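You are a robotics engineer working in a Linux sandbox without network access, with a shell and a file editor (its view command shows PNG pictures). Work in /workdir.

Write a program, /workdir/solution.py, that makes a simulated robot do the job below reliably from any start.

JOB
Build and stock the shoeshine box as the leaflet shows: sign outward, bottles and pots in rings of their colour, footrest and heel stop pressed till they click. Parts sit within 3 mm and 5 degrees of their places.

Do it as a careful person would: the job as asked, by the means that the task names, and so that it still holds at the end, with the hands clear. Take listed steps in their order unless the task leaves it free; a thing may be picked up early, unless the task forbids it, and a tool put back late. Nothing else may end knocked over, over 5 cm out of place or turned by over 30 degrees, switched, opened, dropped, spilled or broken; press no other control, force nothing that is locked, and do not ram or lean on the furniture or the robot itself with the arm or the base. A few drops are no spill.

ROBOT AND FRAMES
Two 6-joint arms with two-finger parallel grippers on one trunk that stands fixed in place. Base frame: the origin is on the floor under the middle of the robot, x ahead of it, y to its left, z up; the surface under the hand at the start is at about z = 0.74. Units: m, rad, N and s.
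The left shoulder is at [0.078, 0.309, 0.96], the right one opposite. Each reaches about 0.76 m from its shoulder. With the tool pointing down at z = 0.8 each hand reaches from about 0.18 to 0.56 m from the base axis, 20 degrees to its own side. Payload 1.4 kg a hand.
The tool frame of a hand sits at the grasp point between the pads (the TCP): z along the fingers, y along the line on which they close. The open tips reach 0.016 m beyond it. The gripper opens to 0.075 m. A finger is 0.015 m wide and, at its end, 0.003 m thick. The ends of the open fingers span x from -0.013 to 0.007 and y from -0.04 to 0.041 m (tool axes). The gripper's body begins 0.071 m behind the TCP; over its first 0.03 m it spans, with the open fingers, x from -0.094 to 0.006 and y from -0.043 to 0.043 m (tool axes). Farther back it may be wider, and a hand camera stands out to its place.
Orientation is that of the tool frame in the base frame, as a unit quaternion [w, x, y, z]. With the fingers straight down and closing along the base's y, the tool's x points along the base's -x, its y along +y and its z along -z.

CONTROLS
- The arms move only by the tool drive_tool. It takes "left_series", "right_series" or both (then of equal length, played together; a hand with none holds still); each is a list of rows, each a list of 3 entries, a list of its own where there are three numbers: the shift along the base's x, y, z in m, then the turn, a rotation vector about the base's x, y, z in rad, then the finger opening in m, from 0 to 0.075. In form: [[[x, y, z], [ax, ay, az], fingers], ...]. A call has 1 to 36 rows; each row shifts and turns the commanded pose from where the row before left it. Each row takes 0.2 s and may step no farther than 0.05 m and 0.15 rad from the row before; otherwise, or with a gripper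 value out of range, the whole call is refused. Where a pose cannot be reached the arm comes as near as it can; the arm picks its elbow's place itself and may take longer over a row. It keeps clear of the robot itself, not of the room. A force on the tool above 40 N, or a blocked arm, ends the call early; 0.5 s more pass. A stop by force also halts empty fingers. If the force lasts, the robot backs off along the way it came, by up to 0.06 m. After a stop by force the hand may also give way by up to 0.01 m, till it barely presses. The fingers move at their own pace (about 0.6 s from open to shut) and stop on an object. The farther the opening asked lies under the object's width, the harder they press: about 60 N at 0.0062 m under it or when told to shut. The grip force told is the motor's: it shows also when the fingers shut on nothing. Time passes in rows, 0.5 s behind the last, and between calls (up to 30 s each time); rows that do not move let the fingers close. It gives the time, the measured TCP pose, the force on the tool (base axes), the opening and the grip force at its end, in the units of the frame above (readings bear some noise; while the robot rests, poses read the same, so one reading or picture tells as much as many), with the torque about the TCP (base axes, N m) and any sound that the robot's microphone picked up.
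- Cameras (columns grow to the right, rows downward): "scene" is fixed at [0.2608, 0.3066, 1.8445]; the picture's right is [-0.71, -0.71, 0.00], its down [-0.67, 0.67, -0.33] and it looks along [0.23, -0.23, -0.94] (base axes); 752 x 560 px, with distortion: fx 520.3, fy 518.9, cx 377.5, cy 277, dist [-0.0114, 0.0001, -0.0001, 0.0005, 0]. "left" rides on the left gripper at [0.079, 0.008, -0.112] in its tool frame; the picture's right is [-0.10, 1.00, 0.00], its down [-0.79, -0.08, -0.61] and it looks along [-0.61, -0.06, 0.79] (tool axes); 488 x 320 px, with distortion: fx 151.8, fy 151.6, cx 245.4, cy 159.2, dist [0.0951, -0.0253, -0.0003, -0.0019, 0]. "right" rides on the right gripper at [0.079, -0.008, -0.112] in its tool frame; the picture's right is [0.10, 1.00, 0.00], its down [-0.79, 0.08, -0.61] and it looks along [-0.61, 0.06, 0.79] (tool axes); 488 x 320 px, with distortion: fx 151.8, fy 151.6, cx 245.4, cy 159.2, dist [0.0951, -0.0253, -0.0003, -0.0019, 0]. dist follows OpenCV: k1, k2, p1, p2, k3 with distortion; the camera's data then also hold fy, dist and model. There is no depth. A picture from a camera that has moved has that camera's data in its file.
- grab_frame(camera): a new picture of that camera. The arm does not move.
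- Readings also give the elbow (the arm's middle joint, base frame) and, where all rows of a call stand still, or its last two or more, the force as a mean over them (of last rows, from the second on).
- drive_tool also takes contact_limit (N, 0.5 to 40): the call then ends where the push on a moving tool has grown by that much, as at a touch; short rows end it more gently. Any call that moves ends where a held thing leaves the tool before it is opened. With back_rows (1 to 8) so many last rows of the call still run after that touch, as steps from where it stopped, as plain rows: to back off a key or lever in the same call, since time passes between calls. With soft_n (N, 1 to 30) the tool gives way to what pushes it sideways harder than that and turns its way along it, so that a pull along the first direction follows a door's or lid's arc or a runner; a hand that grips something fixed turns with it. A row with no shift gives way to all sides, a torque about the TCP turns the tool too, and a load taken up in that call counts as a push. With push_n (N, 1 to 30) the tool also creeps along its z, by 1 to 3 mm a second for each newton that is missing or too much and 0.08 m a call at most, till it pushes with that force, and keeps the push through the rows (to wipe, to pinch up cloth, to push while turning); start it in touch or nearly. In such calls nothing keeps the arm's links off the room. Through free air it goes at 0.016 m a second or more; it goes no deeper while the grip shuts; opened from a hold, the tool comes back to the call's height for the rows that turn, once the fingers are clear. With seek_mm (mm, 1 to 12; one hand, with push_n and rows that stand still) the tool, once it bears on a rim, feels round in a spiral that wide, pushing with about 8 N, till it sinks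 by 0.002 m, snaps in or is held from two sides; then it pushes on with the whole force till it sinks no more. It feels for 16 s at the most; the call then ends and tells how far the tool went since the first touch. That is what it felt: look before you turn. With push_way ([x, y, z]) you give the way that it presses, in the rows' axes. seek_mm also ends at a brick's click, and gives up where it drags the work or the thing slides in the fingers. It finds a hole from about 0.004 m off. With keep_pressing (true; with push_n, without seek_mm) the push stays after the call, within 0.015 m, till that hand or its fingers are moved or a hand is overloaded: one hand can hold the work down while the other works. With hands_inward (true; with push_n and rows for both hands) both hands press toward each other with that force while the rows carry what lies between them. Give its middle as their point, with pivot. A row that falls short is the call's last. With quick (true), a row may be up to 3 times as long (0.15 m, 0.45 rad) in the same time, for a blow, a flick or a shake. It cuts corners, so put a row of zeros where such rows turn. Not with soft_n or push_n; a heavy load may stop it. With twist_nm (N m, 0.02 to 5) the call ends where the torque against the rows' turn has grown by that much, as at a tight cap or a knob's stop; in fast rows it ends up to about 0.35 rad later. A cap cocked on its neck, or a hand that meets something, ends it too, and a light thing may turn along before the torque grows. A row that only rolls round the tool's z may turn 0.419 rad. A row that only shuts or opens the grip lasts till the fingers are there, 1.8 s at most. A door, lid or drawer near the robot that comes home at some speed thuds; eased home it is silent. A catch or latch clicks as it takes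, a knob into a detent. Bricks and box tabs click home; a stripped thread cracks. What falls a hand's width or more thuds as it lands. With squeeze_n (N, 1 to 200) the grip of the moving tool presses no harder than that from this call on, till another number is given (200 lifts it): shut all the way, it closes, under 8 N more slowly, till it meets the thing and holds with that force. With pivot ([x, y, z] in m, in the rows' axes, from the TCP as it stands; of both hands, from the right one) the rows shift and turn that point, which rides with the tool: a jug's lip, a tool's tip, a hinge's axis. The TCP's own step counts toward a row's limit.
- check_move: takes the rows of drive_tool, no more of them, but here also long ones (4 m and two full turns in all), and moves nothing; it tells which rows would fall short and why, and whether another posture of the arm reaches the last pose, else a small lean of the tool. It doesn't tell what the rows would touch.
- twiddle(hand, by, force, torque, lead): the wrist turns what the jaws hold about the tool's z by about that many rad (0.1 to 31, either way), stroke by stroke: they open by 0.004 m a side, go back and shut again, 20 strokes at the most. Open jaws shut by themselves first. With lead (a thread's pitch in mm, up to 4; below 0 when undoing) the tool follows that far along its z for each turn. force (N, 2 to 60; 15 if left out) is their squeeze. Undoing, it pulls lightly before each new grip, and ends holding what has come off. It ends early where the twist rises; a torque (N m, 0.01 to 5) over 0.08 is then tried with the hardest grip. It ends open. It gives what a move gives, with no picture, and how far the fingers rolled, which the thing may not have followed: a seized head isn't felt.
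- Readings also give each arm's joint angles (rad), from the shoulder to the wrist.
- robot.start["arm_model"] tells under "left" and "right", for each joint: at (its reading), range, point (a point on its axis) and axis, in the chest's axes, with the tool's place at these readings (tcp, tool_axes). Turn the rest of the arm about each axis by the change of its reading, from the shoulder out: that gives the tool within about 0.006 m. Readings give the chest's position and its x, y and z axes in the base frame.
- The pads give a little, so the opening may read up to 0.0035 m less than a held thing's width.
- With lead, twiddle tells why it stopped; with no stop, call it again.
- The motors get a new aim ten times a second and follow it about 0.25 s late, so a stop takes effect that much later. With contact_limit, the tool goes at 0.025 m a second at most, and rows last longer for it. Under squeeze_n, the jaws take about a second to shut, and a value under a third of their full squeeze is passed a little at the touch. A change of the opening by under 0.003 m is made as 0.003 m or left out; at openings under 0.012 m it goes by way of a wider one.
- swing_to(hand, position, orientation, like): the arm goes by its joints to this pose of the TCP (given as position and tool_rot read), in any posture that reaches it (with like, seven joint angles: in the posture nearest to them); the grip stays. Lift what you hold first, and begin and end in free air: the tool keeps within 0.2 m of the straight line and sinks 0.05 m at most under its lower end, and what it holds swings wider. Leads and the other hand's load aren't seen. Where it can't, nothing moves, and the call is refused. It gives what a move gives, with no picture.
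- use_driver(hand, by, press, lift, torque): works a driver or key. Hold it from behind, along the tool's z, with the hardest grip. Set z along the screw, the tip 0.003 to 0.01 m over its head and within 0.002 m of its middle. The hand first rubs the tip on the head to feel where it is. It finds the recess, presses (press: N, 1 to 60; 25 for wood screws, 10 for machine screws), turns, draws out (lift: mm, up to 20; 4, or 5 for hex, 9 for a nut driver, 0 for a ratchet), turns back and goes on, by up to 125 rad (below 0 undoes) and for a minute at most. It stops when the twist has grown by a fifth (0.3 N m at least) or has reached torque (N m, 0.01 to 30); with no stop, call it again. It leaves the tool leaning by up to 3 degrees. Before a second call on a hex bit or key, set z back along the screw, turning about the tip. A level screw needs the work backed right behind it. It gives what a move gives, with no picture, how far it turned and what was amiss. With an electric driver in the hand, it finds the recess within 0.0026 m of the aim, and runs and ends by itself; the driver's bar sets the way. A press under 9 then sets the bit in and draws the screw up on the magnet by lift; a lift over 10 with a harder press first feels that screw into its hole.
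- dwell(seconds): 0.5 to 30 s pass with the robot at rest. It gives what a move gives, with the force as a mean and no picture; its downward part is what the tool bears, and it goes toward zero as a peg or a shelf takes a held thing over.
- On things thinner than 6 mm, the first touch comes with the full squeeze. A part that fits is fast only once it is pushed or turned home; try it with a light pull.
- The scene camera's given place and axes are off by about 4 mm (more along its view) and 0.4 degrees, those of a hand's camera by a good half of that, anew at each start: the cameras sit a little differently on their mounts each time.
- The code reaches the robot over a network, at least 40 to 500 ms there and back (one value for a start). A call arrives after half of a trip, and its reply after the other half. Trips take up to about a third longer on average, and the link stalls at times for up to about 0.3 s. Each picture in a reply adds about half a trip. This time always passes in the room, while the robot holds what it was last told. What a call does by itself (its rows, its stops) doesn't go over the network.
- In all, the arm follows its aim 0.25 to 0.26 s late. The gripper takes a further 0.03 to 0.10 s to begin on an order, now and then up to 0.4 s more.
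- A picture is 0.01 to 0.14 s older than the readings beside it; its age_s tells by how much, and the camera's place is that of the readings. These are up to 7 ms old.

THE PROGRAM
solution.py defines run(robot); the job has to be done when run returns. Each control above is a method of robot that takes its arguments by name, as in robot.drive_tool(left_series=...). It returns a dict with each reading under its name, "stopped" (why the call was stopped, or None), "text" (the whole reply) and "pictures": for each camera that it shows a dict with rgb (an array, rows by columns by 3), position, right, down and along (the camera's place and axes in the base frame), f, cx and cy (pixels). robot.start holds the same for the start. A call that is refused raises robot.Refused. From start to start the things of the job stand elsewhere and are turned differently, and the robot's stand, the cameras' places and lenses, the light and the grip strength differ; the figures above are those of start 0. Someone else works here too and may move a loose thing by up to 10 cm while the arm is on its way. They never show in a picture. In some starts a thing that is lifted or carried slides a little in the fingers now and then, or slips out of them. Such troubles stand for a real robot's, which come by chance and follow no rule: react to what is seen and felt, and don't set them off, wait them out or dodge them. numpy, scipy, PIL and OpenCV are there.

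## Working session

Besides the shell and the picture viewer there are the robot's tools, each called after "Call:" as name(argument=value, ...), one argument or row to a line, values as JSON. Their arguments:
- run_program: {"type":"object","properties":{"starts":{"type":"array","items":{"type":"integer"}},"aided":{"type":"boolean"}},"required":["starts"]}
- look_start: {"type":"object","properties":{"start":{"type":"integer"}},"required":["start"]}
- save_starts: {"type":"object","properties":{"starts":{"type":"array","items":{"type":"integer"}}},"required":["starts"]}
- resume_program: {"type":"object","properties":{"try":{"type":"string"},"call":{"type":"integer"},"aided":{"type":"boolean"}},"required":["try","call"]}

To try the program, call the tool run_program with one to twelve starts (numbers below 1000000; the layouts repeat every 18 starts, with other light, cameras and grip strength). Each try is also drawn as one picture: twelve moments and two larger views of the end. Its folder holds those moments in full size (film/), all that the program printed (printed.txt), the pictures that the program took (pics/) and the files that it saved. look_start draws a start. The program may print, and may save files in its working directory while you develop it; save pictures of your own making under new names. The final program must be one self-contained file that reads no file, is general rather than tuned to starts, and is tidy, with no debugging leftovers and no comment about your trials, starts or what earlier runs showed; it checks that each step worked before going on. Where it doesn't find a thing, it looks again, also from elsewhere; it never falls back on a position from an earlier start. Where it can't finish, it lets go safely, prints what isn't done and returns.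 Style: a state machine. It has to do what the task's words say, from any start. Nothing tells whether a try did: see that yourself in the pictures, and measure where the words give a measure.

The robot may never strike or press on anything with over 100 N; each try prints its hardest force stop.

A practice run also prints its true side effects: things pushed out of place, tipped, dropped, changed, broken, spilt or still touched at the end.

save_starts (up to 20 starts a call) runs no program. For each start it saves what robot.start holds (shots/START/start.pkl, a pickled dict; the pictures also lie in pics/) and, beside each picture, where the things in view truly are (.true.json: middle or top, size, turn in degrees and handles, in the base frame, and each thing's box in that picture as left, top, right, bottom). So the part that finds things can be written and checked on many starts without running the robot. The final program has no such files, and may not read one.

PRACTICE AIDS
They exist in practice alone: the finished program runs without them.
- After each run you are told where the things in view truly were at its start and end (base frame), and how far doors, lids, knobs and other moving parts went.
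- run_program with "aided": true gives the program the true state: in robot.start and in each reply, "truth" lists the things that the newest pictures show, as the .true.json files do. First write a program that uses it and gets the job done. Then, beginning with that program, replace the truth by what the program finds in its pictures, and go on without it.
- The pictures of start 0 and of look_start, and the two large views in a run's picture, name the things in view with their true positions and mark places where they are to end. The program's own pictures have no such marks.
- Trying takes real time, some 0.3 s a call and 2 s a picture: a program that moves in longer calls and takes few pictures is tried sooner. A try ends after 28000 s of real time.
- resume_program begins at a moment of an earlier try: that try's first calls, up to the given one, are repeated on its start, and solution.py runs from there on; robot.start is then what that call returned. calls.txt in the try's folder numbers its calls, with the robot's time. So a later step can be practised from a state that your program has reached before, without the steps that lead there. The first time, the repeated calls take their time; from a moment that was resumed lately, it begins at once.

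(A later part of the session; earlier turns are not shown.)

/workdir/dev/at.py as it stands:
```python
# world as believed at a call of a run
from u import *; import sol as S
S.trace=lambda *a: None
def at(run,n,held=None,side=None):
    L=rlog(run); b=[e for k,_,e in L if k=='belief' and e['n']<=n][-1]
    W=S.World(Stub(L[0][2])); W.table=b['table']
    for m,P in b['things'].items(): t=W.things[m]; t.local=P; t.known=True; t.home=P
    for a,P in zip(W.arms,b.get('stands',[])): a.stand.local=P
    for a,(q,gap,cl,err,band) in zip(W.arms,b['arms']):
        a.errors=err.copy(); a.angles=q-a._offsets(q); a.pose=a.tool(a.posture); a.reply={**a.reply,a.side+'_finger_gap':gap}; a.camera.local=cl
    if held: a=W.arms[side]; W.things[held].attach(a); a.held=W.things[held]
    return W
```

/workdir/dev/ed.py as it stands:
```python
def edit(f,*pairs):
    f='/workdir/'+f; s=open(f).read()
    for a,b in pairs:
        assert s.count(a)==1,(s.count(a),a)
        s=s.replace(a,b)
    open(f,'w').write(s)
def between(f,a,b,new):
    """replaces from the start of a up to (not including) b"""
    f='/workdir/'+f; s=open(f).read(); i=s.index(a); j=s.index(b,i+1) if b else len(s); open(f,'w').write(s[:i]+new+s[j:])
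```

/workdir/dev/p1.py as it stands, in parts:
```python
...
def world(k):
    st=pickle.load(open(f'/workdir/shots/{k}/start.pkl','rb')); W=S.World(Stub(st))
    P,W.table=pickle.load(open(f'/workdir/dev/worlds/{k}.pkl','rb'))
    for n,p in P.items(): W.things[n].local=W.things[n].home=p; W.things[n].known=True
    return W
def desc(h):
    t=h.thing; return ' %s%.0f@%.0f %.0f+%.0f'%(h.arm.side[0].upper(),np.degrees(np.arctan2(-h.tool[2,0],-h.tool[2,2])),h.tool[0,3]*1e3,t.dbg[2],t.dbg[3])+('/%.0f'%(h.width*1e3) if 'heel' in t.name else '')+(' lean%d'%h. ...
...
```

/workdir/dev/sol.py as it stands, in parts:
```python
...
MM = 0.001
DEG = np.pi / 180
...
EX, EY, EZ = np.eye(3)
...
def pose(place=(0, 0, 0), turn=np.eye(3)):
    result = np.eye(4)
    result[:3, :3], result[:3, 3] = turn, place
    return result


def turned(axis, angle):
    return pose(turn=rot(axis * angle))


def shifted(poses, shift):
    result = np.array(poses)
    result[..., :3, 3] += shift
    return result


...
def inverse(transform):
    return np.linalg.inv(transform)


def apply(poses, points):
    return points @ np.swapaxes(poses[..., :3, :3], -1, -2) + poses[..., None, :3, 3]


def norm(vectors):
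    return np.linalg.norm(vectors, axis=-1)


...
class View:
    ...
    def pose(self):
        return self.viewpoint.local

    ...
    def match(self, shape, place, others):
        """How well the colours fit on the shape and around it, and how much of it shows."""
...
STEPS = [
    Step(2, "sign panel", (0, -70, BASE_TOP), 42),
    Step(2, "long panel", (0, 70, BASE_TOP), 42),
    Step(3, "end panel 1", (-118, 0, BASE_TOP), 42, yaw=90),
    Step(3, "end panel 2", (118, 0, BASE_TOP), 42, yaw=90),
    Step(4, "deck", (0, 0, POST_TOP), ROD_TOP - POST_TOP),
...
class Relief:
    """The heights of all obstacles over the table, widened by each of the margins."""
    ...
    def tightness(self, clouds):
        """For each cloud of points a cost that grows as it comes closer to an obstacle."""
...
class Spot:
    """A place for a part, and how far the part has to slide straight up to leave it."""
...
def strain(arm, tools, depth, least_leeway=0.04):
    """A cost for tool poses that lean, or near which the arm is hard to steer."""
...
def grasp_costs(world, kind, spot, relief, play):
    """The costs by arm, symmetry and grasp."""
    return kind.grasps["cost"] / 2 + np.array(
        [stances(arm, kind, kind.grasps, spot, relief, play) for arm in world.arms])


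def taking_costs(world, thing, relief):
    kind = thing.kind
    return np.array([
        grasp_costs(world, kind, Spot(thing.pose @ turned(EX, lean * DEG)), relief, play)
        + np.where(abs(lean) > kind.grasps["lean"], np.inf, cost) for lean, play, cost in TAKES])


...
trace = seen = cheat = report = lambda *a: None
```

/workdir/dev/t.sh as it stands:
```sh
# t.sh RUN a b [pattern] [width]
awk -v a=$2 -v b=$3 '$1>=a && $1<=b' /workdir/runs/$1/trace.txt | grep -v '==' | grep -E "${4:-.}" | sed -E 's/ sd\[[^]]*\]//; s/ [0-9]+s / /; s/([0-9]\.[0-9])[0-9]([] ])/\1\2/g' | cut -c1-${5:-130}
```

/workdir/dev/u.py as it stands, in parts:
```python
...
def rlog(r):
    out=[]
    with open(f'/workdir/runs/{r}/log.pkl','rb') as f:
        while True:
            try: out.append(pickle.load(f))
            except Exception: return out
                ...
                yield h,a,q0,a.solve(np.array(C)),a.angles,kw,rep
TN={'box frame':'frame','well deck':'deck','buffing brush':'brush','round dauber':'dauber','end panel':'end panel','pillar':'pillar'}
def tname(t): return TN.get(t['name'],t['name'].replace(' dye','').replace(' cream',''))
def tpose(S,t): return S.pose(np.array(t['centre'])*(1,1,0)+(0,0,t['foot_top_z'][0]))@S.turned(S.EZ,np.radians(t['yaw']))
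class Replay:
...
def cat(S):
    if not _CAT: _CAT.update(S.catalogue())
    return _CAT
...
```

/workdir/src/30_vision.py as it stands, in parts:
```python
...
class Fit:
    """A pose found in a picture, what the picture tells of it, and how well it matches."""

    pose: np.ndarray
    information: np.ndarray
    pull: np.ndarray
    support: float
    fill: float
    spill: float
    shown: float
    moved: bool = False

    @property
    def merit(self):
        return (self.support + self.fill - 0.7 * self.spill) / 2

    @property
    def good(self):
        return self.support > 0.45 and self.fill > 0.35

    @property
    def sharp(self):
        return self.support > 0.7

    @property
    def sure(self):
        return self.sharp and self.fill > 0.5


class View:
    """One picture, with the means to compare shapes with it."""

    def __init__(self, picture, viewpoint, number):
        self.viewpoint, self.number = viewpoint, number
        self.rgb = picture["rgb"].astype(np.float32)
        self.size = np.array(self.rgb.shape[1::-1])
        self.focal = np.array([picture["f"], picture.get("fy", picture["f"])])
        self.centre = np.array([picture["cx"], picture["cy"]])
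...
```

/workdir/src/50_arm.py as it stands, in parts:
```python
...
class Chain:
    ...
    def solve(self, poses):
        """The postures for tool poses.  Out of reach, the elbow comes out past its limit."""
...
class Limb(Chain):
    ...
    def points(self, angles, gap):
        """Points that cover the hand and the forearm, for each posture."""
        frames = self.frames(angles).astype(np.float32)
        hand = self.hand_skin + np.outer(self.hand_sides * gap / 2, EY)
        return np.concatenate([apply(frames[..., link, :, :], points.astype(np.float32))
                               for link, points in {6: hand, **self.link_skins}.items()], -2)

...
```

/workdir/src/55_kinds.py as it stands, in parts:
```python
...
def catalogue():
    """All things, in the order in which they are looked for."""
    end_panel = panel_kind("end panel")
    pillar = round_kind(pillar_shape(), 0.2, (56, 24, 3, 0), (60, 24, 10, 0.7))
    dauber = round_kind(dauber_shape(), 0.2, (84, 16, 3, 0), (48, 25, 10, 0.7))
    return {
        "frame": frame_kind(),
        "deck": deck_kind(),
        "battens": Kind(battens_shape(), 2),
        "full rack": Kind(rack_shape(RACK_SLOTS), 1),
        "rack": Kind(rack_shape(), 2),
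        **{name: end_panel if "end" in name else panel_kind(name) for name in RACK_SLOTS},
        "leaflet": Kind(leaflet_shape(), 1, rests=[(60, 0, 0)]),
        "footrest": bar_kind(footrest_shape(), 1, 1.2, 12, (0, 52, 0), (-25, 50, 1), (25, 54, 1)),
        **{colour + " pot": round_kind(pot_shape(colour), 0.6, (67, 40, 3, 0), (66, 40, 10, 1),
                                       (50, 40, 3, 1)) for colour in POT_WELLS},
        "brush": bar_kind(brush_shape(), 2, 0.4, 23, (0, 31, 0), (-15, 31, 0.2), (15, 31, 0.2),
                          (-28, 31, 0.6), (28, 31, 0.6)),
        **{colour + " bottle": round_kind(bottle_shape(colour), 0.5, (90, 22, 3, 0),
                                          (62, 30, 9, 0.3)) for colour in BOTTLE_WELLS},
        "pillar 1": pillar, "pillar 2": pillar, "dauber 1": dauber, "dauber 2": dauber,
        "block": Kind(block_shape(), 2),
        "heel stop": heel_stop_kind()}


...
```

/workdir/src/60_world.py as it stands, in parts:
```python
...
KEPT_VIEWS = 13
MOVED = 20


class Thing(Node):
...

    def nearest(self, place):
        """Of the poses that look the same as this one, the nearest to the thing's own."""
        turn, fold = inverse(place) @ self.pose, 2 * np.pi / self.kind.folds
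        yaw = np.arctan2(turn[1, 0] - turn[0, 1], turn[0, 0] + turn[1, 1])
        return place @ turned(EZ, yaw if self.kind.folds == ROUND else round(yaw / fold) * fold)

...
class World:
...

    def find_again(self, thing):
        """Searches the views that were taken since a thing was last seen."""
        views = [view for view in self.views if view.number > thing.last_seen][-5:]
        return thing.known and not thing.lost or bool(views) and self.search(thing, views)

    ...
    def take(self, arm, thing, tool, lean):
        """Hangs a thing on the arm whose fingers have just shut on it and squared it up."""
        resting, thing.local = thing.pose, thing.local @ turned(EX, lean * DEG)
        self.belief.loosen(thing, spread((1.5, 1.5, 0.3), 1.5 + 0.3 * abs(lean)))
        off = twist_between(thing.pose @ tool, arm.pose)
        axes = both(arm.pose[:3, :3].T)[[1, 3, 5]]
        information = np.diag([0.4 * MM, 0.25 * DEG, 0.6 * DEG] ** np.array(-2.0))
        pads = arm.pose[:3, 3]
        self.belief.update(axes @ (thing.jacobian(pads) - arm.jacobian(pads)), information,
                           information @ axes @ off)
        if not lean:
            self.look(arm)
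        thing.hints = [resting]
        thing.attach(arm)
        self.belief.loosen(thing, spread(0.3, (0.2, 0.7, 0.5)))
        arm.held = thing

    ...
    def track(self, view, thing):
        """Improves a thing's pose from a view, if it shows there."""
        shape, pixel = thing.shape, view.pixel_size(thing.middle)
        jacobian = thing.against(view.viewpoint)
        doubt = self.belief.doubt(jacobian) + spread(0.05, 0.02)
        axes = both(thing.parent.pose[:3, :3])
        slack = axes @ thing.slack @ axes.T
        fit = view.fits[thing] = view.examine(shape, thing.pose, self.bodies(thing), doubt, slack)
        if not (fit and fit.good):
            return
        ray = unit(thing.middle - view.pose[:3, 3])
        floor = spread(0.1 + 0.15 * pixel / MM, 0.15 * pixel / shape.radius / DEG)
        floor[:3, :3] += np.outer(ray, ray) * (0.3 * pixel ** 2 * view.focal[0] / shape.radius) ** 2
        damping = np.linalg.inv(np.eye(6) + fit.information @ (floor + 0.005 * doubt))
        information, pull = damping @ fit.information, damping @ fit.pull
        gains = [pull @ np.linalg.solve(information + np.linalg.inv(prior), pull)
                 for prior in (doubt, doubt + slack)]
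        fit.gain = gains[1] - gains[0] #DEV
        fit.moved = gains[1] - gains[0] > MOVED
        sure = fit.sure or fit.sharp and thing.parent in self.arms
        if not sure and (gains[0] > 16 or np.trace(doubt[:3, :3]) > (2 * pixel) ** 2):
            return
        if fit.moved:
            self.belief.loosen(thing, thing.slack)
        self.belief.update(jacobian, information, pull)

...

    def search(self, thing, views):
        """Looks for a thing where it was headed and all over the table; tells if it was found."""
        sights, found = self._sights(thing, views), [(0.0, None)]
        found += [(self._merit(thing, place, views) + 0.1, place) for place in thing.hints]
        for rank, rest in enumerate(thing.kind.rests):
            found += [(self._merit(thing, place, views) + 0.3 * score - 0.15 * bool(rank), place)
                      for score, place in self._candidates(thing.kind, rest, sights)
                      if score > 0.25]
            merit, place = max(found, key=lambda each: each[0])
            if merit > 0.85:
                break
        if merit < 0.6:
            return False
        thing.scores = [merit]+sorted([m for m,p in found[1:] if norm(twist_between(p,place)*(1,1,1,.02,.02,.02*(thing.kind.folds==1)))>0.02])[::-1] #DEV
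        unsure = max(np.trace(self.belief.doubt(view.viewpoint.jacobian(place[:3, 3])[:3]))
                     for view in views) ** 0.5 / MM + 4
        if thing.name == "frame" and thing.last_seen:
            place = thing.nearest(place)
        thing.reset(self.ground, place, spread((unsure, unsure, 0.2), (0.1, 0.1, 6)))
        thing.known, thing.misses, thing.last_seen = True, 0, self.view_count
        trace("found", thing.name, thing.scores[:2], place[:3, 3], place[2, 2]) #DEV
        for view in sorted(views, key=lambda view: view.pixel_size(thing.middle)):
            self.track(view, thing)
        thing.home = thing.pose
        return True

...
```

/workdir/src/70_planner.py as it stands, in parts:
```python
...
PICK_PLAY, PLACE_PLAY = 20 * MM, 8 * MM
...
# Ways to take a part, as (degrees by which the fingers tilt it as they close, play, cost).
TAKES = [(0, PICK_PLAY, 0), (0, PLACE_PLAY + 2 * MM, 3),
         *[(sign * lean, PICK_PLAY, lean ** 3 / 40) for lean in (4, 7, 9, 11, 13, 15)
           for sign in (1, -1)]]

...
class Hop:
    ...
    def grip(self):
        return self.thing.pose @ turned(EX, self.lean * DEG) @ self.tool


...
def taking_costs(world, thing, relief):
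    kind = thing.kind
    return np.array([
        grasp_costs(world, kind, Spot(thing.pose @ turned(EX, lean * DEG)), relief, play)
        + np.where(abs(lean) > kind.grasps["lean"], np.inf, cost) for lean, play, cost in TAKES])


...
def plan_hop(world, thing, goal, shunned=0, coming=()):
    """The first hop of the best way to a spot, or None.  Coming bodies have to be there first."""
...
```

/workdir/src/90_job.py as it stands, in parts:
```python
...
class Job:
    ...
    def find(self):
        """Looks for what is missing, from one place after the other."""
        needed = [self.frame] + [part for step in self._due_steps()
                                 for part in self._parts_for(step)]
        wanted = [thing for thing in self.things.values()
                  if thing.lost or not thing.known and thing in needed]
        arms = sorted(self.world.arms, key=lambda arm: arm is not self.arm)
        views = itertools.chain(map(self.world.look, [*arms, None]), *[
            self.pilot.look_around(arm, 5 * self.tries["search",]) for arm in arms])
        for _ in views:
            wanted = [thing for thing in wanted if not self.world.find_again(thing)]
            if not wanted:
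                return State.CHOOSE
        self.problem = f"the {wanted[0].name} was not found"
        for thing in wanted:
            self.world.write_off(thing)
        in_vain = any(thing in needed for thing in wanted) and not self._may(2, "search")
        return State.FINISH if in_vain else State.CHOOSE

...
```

```bash
cd /workdir/dev && export OMP_NUM_THREADS=1 OPENBLAS_NUM_THREADS=1; ./t.sh 025_start17 436 505 'hop|mishap|grasp|gap|found|carry|check|seated|entered|bottle' 125 | head -44; ./t.sh 025_start16 0 600 'found foot|footrest' 110 | tail -12; python ov.py 025_start16 1 - 594 596
```

```text
438 check [1.7 -1.1 0.6] [-0.2 -0.5 -0.0] fit 0.9 err[-1.0 0.5 0.0] tilt 0
438 hop right True 0.6 black bottle [-1.4 -0.4 92.6] 30.00
443 grasp off [-0.2 -0.7 -2.0] [-0.1 0.3 0.0]
445 grasp off [-0.1 -0.5 -2.0] [-0.0 0.3 0.3]
447 grasp off [-0.1 -0.4 -1.9] [-0.1 0.3 0.2]
448 gap 21.6 22.00
449 carry cost 0.49
456 entered 6.5 fit 0.8 err[0.1 -0.3 -1.1] tilt 1
458 seated 26.9 fit 0.8 err[0.6 -0.3 -0.5] tilt 1
460    view right black bottle 0.71/0.18/0.61
460 seated 1.8 fit 0.7 err[0.6 -0.5 -0.6] tilt 1
462    view right black bottle 0.85/0.25/0.55
464    view right black bottle 0.79/0.22/0.55
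466    view right rack moved 0.56/0.84/0.32, black bottle 0.71/0.20/0.55
466 seated -0.3 fit 0.7 err[0.4 0.0 -0.9] tilt 2
469    view right black bottle 0.77/0.23/0.59
469 watch right black bottle [0.8 1.0 -0.7 -0.5 0.6 1.1] 1.61
471    view right black bottle 0.76/0.19/0.61
471 check [-1.5 0.5 0.3] [-0.1 0.3 0.0] fit 0.7 err[-0.4 -1.9 0.3] tilt 0
472    view right black bottle 0.86/0.19/0.62
473 found black bottle [0.6 0.6] [0.8 0.4 0.7] 0.00
473 hop left True 0.2 white bottle [-0.5 0.9 92.8] 20.00
479 grasp off [3.3 1.7 -1.2] [0.2 -0.1 0.3]
481 grasp off [-0.6 -0.5 -1.1] [0.2 -0.1 0.5]
482 gap 21.6 22.00
483 carry cost 0.12
489 entered 6.2 fit 0.7 err[0.2 0.3 -0.0] tilt 1
491 seated 32.0 fit 0.8 err[0.2 0.3 0.5] tilt 0
493 seated 4.5 fit 0.8 err[-0.4 -0.1 -0.0] tilt 1
497 seated 0.2 fit 0.8 err[-0.1 -0.1 -0.3] tilt 0
500 check [0.3 -1.0 0.0] [0.0 0.1 0.0] fit 0.8 err[0.0 -0.0 0.4] tilt 0
501 found black bottle [0.6 0.6] [0.3 0.1 0.7] 1.00
501 hop left True 0.4 black bottle [-0.5 0.0 93.0] 10.00
277    view right footrest 0.26/0.70/0.71
279    view right footrest 0.23/0.66/0.76
281    view right footrest 0.22/0.55/0.93
283    view right footrest 0.27/0.64/0.95
285    view right footrest 0.20/0.52/0.95
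287    view right footrest 0.23/0.58/0.92
289    view right footrest 0.40/0.69/0.95, red pot 0.82/0.31/0.67
291    view right footrest 0.37/0.68/0.95, red pot 0.83/0.33/0.63
294    view right footrest 0.33/0.67/0.99
294 found footrest [1.0 0.6] [0.2 0.0 0.7] 1.00
594 found footrest [0.8 0.8] [0.2 0.0 0.7] 1.00
596 found footrest [0.8 0.5] [0.2 0.0 0.7] 1.00
(320, 976, 3)
```

View /workdir/v/ov.png

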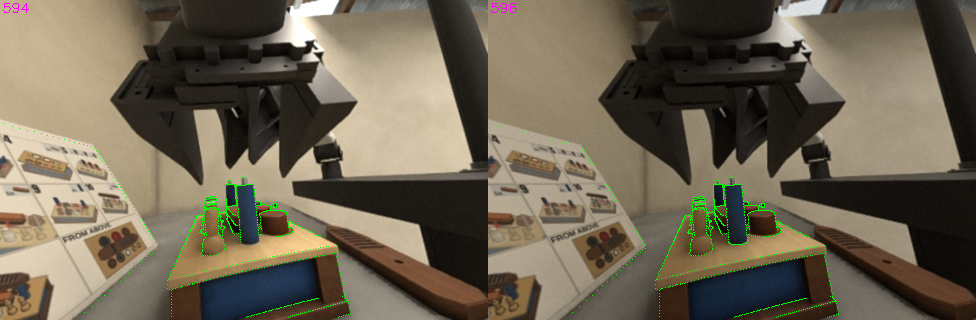

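```bash
cd /workdir/dev && export OMP_NUM_THREADS=1 OPENBLAS_NUM_THREADS=1; cat > a1.py <<'E'
from at import *
L=rlog('025_start16'); last=None
for n,kw,e in L:
    if n=='grab_frame':
        t=[(t['centre'],t['yaw']) for t in e['truth'] if t['name']=='footrest']
        if t and t!=last: print(e['n'],t); last=t
W=at('025_start16',592); t=W.things['footrest']; R=S.Relief(W,t); print(t.pose[:3,3]*1e3,W.table)
for a in W.arms:
    tools=t.pose@t.kind.grasps['tool']; st=S.strain(a,tools,0); q=a.solve(tools); ti=R.tightness(a.points(q,0.072))
    print(a.side,st[:18].round(1),ti[:18])
print(S.taking_costs(W,t,R).min(axis=(2,3)).T.round(1))
F=W.things['frame']; print(S.grasp_costs(W,t.kind,S.Spot(F.pose@S.STEPS[-2].seat,0.01),R,0.008).min(axis=(1,2)))
E
python a1.py; sed -n 7,29p ../src/20_shapes.py; python ov.py 025_start17 3 "black bottle" 447 469 471
```

```text
[217.38  13.02 740.1 ] [[ 0.18 -0.67]
 [ 0.89  0.63]]
left [0.7 0.2 0.1 0.  0.1 0.2 0.4 0.6 1.  inf inf inf inf inf inf inf inf inf] [inf inf inf inf inf inf inf inf inf inf inf inf inf inf inf inf inf inf]
right [inf inf inf inf inf inf inf inf inf inf 0.2 0.  0.  0.1 0.2 0.3 0.5 0.9] [inf inf inf inf inf inf inf inf inf inf inf inf inf inf inf inf inf inf]
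[[inf inf inf inf inf inf inf inf inf inf inf inf inf inf]
 [inf inf inf inf inf inf inf inf inf inf inf inf inf inf]]
[0.24 0.37]
COLOURS = {
    "table": (-0.12, 0.00, 0.00, 0.14, 0.02, 0.02),
    "blue": (-0.56, -0.42, 0.46, 0.30, 0.19, 0.08),
    "walnut": (-0.53, 0.32, -0.25, 0.28, 0.08, 0.035),
    "birch": (0.15, 0.13, -0.24, 0.22, 0.06, 0.03),
    "oak": (-0.30, 0.21, -0.27, 0.24, 0.08, 0.025),
    "beech": (-0.03, 0.15, -0.26, 0.25, 0.06, 0.025),
    "teak": (-0.42, 0.28, -0.18, 0.24, 0.08, 0.03),
    "orange": (-0.25, 0.35, -0.31, 0.26, 0.08, 0.03),
    "brown": (-0.70, 0.42, -0.30, 0.25, 0.13, 0.04),
    "red": (-0.66, 0.92, -0.05, 0.26, 0.28, 0.06),
    "black": (-0.98, 0.02, 0.00, 0.28, 0.04, 0.04),
    "bristle": (-0.95, 0.12, -0.12, 0.28, 0.09, 0.05),
    "rubber": (-0.75, 0.18, -0.11, 0.20, 0.08, 0.04),
    "white": (0.25, 0.02, -0.01, 0.24, 0.03, 0.02),
    "label": (-0.14, 0.05, -0.09, 0.28, 0.04, 0.025),
    "sign": (-0.09, 0.04, -0.12, 0.28, 0.10, 0.04),
    "steel": (-0.36, 0.12, -0.08, 0.30, 0.14, 0.04),
    "print": (0.20, 0.03, -0.06, 0.15, 0.035, 0.02),
}
COLOUR_NAMES = list(COLOURS)
TABLE, PRINT = COLOUR_NAMES.index("table"), COLOUR_NAMES.index("print")
ANY_COLOUR = 15
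(419, 768, 3)
```

View /workdir/v/ov.png

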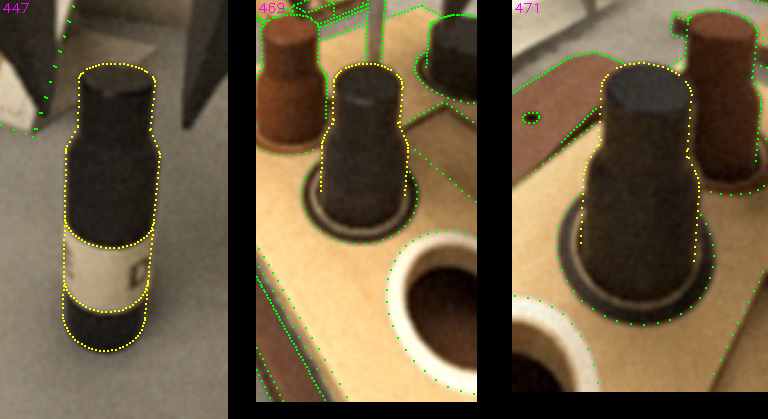

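```bash
cd /workdir/dev && export OMP_NUM_THREADS=1 OPENBLAS_NUM_THREADS=1; ./t.sh 025_start16 0 280 'footrest|hop' 110 | tail -12 | head -8; cat > a1.py <<'E'
from u import *; import sol as S, glob, re
C=cat(S); good=[]; bad=[]
class T: pass
for r in sorted(glob.glob('../runs/02[015]_*')):
    run=r.split('/')[-1]; L=rlog(run); B=[e for k,_,e in L if k=='belief']; G=[e for k,_,e in L if k=='grab_frame']
    # moves of things on the table
    last={}; out=[]
    for e in G:
        for t in e['truth']:
            if t['name'] in('pillar','round dauber','end panel'): continue
            p=last.get(t['name']); last[t['name']]=(t['centre'],t['yaw'],e['n'])
            if p and abs(p[0][2]-t['centre'][2])<.0015 and t['foot_top_z'][0]<.742 and S.norm(np.subtract(p[0],t['centre']))>.012: out.append('%s@%d %s y%d'%(tname(t),e['n'],np.round(np.subtract(t['centre'],p[0])[:2]*1e3),t['yaw']-p[1]))
    if run[:3]!='020': print(run,'; '.join(out[:4]))
    for l in open(r+'/trace.txt'):
        m=re.match(r'(\d+) \S+ found (.*?) \[([\d.]+).*?\] \[(.*?)\] (\S+)',l)
        if m and int(m[1])>25:
            n=int(m[1]); p=np.array(m[4].split(),float); tr=[t for e in G if n-6<=e['n']<=n+6 for t in e['truth'] if m[2].startswith(tname(t))]
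            if tr: (good if min(S.norm(p[:2]-t['centre'][:2]) for t in tr)<(.02 if float(m[5])>.9 else .06) else bad).append(float(m[3]))
print(sorted(good),sorted(bad))
E
python a1.py
```

```text
170 hop left True 1.4 end panel 1 [-15.5 0.0 35.0] -10.00
217 hop left True 1.2 deck [6.8 -3.6 9.8] 15.00
252    view left footrest 0.13/0.33/0.95
255    view left footrest 0.16/0.25/0.90
258    view left footrest 0.05/0.10/0.89
261    view left footrest 0.16/0.26/0.85
264    view left footrest 0.11/0.30/0.93
265    view left footrest 0.15/0.32/0.97
021_start0 
021_start1 
021_start13 
021_start15 frame@35 [-35.  -4.] y8
021_start2 
021_start3 
021_start4 black pot@574 [ 19. 132.] y10
021_start5 
021_start6 heel stop@670 [-68.  63.] y-6
021_start8 
025_start10 
025_start11 
025_start12 
025_start14 red pot@249 [ 8. 11.] y-2; black pot@295 [-23. -10.] y3
025_start16 
025_start17 
025_start22 
025_start23 
025_start5 
025_start7 brown pot@324 [ 52. -57.] y2
025_start8 black pot@293 [ 19. -78.] y0
025_start9 frame@155 [-27. -24.] y17; frame@157 [  5. -12.] y3; footrest@194 [ 152. -513.] y229; black pot@309 [33. 61.] y-2
[0.61, 0.61, 0.62, 0.63, 0.63, 0.64, 0.65, 0.65, 0.67, 0.67, 0.69, 0.74, 0.75, 0.77, 0.79, 0.81, 0.85, 0.85, 0.86, 0.9, 0.92, 0.92, 0.93, 0.93, 0.97, 1.01, 1.02, 1.02, 1.03, 1.05, 1.05, 1.09] [0.6, 0.6, 0.6, 0.63, 0.63, 0.65, 0.66, 0.67, 0.69, 0.76]
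```

```bash
cd /workdir/dev && export OMP_NUM_THREADS=1 OPENBLAS_NUM_THREADS=1; cat > e2.py <<'E'
from ed import *
between('src/30_vision.py','    moved: bool = False','class View:','''    moved: bool = False
    tinted: bool = False

    @property
    def merit(self):
        return (self.support + self.fill - 0.7 * self.spill) / 2

    @property
    def sure(self):
        return self.support > 0.7 and (self.fill > 0.5 or self.tinted)

    @property
    def good(self):
        return self.sure or self.support > 0.45 and self.fill > 0.35


''')
edit('src/60_world.py',('''        if not (fit and fit.good):
            return
''','''        if fit:
            # Over the box, glossy parts take on the colour of its wood.
            fit.tinted = thing.parent is not self.ground
        if not (fit and fit.good):
            return
'''),('''        sure = fit.sure or fit.sharp and thing.parent in self.arms
        if not sure and''','''        if not fit.sure and'''),
('''    def nearest(self, place):''','''    def tipped(self, degrees):
        """The pose after a tilt about the thing's x axis, over the edge on which it then rests."""
        poses = np.array([self.pose, self.pose @ turned(EX, degrees * DEG)])
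        before, after = apply(poses, self.shape.corners)[..., 2].min(axis=1)
        return shifted(poses[1], (before - after) * EZ)

    def nearest(self, place):'''),
('''thing.pose, thing.local @ turned(EX, lean * DEG)''','''thing.pose, inverse(thing.parent.pose) @ thing.tipped(lean)'''),
('''    def find_again(self, thing):''','''    def find_again(self, thing, least=SURE_FIND):'''),
('''thing.last_seen][-5:]''','''thing.last_seen]'''),
('''bool(views) and self.search(thing, views)''','''bool(views) and self.search(thing, views, least)'''),
('''    def search(self, thing, views):''','''    def search(self, thing, views, least=LIKELY_FIND):'''),
('if merit < 0.6:','if merit < least:'),
('MOVED = 20\n','MOVED = 20\nSURE_FIND, LIKELY_FIND = 0.78, 0.6\n'))
edit('src/70_planner.py',('''TAKES = [(0, PICK_PLAY, 0), (0, PLACE_PLAY + 2 * MM, 3),
         *[(sign * lean, PICK_PLAY, lean ** 3 / 40) for lean in (4, 7, 9, 11, 13, 15)
           for sign in (1, -1)]]''','''TAKES = [(lean, play, cost + abs(lean) ** 3 / 40)
         for play, cost, leans in ((PICK_PLAY, 0, (4, 7, 10, 13, 15)), (10 * MM, 3, (7, 13)))
         for lean in (0, *leans, *np.negative(leans))]'''),
('self.thing.pose @ turned(EX, self.lean * DEG) @ self.tool','self.thing.tipped(self.lean) @ self.tool'),
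('''    kind = thing.kind
    return np.array([
        grasp_costs(world, kind, Spot(thing.pose @ turned(EX, lean * DEG)), relief, play)
        + np.where(abs(lean) > kind.grasps["lean"], np.inf, cost) for lean, play, cost in TAKES])''',
'''    return np.array([grasp_costs(world, thing.kind, Spot(thing.tipped(lean)), relief, play)
                     + np.where(abs(lean) > thing.kind.grasps["lean"], np.inf, cost)
                     for lean, play, cost in TAKES])'''))
edit('src/55_kinds.py',('''(-25, 50, 1), (25, 54, 1)),''','''(-25, 50, 1), (25, 54, 1),
                             (-60, 47, 6), (-88, 45, 12), (86, 47, 12)),'''))
edit('src/90_job.py',('''        for _ in views:
            wanted = [thing for thing in wanted if not self.world.find_again(thing)]
''','''        for least in itertools.chain((SURE_FIND for _ in views), [LIKELY_FIND]):
            wanted = [thing for thing in wanted if not self.world.find_again(thing, least)]
'''))
E
python e2.py; cd ..; ./build.sh dev/rec.py dev/lim.py; cd dev; cat > a1.py <<'E'
from at import *
from p1 import desc
W=at('025_start16',592); t=W.things['footrest']; R=S.Relief(W,t); print(t.pose[:2,0])
print(S.taking_costs(W,t,R).min(axis=(2,3)).T.round(1)); h=S.plan_hop(W,t,S.Spot(W.things['frame'].pose@S.STEPS[-2].seat,0.01)); print(h and desc(h))
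E
python a1.py; python sm.py -s 025 | cut -c1-330
```

```text
[-0.06 -1.  ]
[[19.   inf  inf  inf  inf  inf 10.3 13.8 27.8 56.3  inf 11.8  inf  inf 14.  58.8]
 [ inf  inf  inf  inf  inf  inf  9.6 13.6 27.1 55.7  inf 14.   inf  inf 13.6 58.7]]
 R-10@-61 10+4 lean-4
## 025_start10 700 1373s The box is built and stocked. | calls 701 real 2176 cpu 276
291 brown pot: R(0,10d) aa e7 s26 s4 s1 W c3.0/1 
393 white bottle: R(0,10d) aaa e8 s24 s6 s3 s3 s3 s3 W c5.4/4 
478 dauber 1: L(1,30d) aa e7 s28 s3 s0 c0.5/0 t3 
602 footrest: R(4,20d) W aaaa e5 s5 P14 P22! c1.0/1 
637 heel stop: Rrelay(11,90d) s3 s0 
659 heel stop: R(2,55d) W aaa e6 s2 P14 P22 P30! W c1.5/1 W W FINISH@700
## 025_start11 769 1573s The box is built and stocked. | calls 770 real 2328 cpu 265
56 long panel: Lrelay(24,-0d) s3 s-1 
78 long panel: Rrelay(12,10d) s2 s1 
98 long panel: R(3,50d) W aaaa e6 e5 s25 s4 s0 c1.0/0 FIND@143 
144 end panel 2: Lrelay(13,-0d) s-0 
413 brown bottle: L(0,20d) aa e7 s29 s4 s-1 c0.9/1 FIND@440 
507 dauber 2: L(0,20d) aaa e10 s34 s5 s-0 c2.0/1 t3 
536 dauber 1: R(1,20d) aaa e6 s34 s5 s1 W c2.8/4 t5 
677 footrest: R(2,50d) W aaaa e5 s3 P14! c1.1/0 
715 heel stop: Rrelay(11,90d) s4 s1 
731 heel stop: R(2,55d) W aaa e7 s2 P14 P22 P30! W c1.3/0 W W FINISH@769
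## 025_start12 683 1483s The box is built and stocked. | calls 684 real 2249 cpu 232
24 heel stop: Rrelay(14,-50d) s3 s1 
411 white bottle: R(0,20d) aaaa e7 s27 s3 s0 W c2.7/2 
607 footrest: L(1,20d) W aaaaa e6 s2 P14 P22 P30! c1.6/0 
651 heel stop: L(2,55d) W aa e8 s2 P14 P22 P30! c0.6/2 W W FINISH@683
## 025_start14 788 1690s The box is built and stocked. | calls 790 real 2459 cpu 283
237 red pot: R(0,20d) <246 row 7 (right hand): the held thing left the tool; the comman> FIND@248 
281 black pot: L(1,20d) <292 row 10 (left hand): the held thing left the tool; the comman> FIND@294 
348 brown bottle: R(1,30d) <356 row 7 (right hand): the held thing left the tool; the comman> FIND@358 
437 dauber 1: Rrelay(22,100d) s4 s0 
459 dauber 1: Rrelay(11,50d) s1 s-1 
522 dauber 2: Rrelay(23,120d) s3 s0 FIND@538 
541 dauber 2: Rrelay(11,50d) s3 s-1 
686 footrest: L(2,-10d) W aaaaa e5 s2 P14 P22 P30! c0.9/0 
727 heel stop: Rrelay(11,85d) s3 s1 
746 heel stop: R(1,55d) W aaa e8 s1 P14 P22! W c0.8/1 W W FINISH@788
## 025_start16 596 1361s Not done: footrest, heel stop (the footrest is out of reach). | calls 598 real 1933 cpu 194
113 end panel 2: Lrelay(12,30d) s0 
217 deck: L(1,15d) W aaaaa e6 s66 s26 s6 s1 c1.0/0 FIND@264 
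564 pillar 2: R(2,50d) aa e8 s57 s18 s2 s1 c0.5/0 FIND@592 FIND@594 FINISH@596
## 025_start17 560 1199s Not done: black bottle, dauber 1, dauber 2, brush, pillar 1, pillar 2, footrest, heel stop (the black bottle is not between the fingers). | calls 562 real 1822 cpu 240
24 sign panel: L(1,-10d) W aaaa e7 e1 e1 aa e6 e1 e1 aa e6 e1 e0 aaaa e6 e1 e0 aaaaa e6 e0 e0 aa e5 e6 s18 s3 s0 c0.8/1 
238 end panel 1: L(4,10d) W aa e5 e6 s22 s2 s1 c1.0/1 FIND@275 
343 black pot: R(2,50d) aaaa e5 s32 s4 s2 s-0 W c0.8/1 FIND@381 
407 brown bottle: L(0,10d) FIND@411 
438 black bottle: R(1,30d) aa e7 s27 s2 s-0 W c1.6/0 FIND@471 
473 white bottle: L(0,20d) aa e6 s32 s5 s0 c1.1/0 FIND@500 
501 black bottle: L(0,10d) <506 the black bottle is not between the fingers> 
507 black bottle: L(1,-0d) FIND@510 
511 black bottle: L(1,20d) FIND@514 
515 black bottle: R(4,70d) FIND@518 
520 black bottle: R(5,-40d) FIND@523 
525 black bottle: R(5,70d) FIND@528 
530 black bottle: R(6,-40d) FIND@533 
535 black bottle: R(6,-60d) FIND@538 
540 black bottle: R(6,80d) FIND@543 
545 black bottle: R(6,-50d) FIND@548 
550 black bottle: R(6,70d) FIND@553 
555 black bottle: R(7,-40d) FIND@558 FINISH@560
## 025_start22 767 1331s The box is built and stocked. | calls 768 real 2102 cpu 233
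65 long panel: L(4,40d) W aaaaa e6 e5 s24 s2 s2 s2 c2.4/1 
390 white bottle: L(0,20d) <402 row 7 (left hand): the held thing left the tool; the command> FIND@404 
405 white bottle: Lrelay(12,-90d) s1 
467 dauber 2: R(0,20d) aaaaa e5 s34 s5 s1 W c1.7/2 t4 
538 brush: R(2,30d) W aaaaa e-0 aaaaa e-3 aa e3 s6 aaaa e3 s0 c1.7/1 
696 footrest: L(1,20d) W aa e6 s4 P14! c1.3/0 
722 heel stop: R(2,55d) W aaa e6 s2 P14 P22! W c1.5/1 W W FINISH@767
## 025_start23 147 320s panel 1, end panel 2, deck, red pot, black pot, brown pot, brown bottle, black bottle, white bottle, dauber 1, dauber 2, brush, pillar 1, pillar 2, footrest, heel stop (the long panel is out of reach). | calls 149 real 619 cpu 116
24 heel stop: Lrelay(16,120d) s2 s0 
90 long panel: L(75,50d) <104 row 16 (left hand): the held thing left the tool; the comman> FIND@106 
107 long panel: L(37,30d) FIND@110 
111 long panel: L(71,50d) FIND@114 
115 long panel: L(73,40d) <122 the long panel is not between the fingers> FIND@123 
128 long panel: L(50,40d) <135 the long panel is not between the fingers> FIND@136 FIND@139 FIND@142 FINISH@147
## 025_start5 226 543s black bottle, white bottle, dauber 1, dauber 2, brush, pillar 1, pillar 2, footrest, heel stop (stopped in row 22 (left hand): the held thing left the tool; the commanded pose is now the measured one). | calls 227 real 894 cpu 209
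24 heel stop: Lrelay(15,120d) s1 
83 long panel: L(64,40d) <94 row 22 (left hand): the held thing left the tool; the comman> FIND@96 
110 long panel: L(19,56d) FIND@113 
120 long panel: L(19,56d) FIND@123 
130 long panel: L(20,56d) FIND@133 
140 long panel: L(21,56d) FIND@143 
150 long panel: L(22,56d) FIND@153 
160 long panel: L(22,56d) FIND@163 
170 long panel: L(23,56d) FIND@173 
180 long panel: L(23,56d) FIND@183 
190 long panel: L(24,56d) FIND@193 
200 long panel: L(24,56d) FIND@203 
210 long panel: L(24,50d) FIND@213 
220 long panel: L(24,50d) FIND@223 FINISH@226
## 025_start7 787 1438s The box is built and stocked. | calls 789 real 2220 cpu 276
67 long panel: L(2,30d) W aa e6 e7 s23 s6 s1 c1.5/1 FIND@108 
161 end panel 1: L(4,-0d) W aa e5 e0 e0 aaaa e8 e9 s16 s2 s0 c0.6/0 
320 brown pot: L(1,10d) FIND@324 
378 black bottle: R(2,50d) aaaaa e5 s33 s4 s0 W c0.7/0 FIND@413 
576 pillar 1: L(1,30d) <586 right hand out of reach, approached as far as the arm can: r> <587 the right arm fell short> aa e8 s53 s15 s3 s-0 c0.4/0 
640 footrest: L(1,-0d) W aaaa e7 s2 P14 P22! c1.0/0 
674 heel stop: Rrelay(12,110d) s3 s-0 
692 heel stop: L(2,-40d) W aaaaa e8 s1 P14 P22 c1.6/2 
735 heel stop: L(1,5d) s-1 P14 P22! W c2.9/3 
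758 heel stop: L(1,-0d) s-2 P14 P22 P30 P35 P39 W c0.7/2 W W FINISH@787
## 025_start8 666 1297s The box is built and stocked. | calls 667 real 2044 cpu 201
290 black pot: R(1,30d) FIND@293 
460 dauber 1: R(1,20d) aa e7 s34 s4 s0 c0.6/1 t3 
559 footrest: R(1,30d) W aa e6 s3 P14 P22! c0.8/0 
588 heel stop: Rrelay(11,-90d) s3 s1 
606 heel stop: R(2,55d) W aaa e5 s2 P14 P22 c1.9/2 
636 heel stop: L(0,20d) s2 P14 P22 P30! W c0.6/1 W W FINISH@666
## 025_start9 724 1336s The box is built and stocked. | calls 725 real 2114 cpu 241
102 end panel 2: L(7,50d) W aaa e7 e8 s16 s1 s1 c0.9/1 FIND@142 
145 frame: Lrelay(1,-0d) <155 note drag [0.8 -9.2] 2.53> <157 note drag [2.3 -0.5] -0.46> 
160 footrest: Rrelay(18,20d) s4 s1 
306 black pot: R(0,10d) FIND@309 
632 footrest: R(3,-10d) W aaa e6 s3 P14 P22 P30! c0.9/1 
664 heel stop: Rrelay(11,-90d) s4 s2 
680 heel stop: L(2,55d) W aaaa e5 s2 P14 P22 P30! c1.5/2 W W FINISH@724
```

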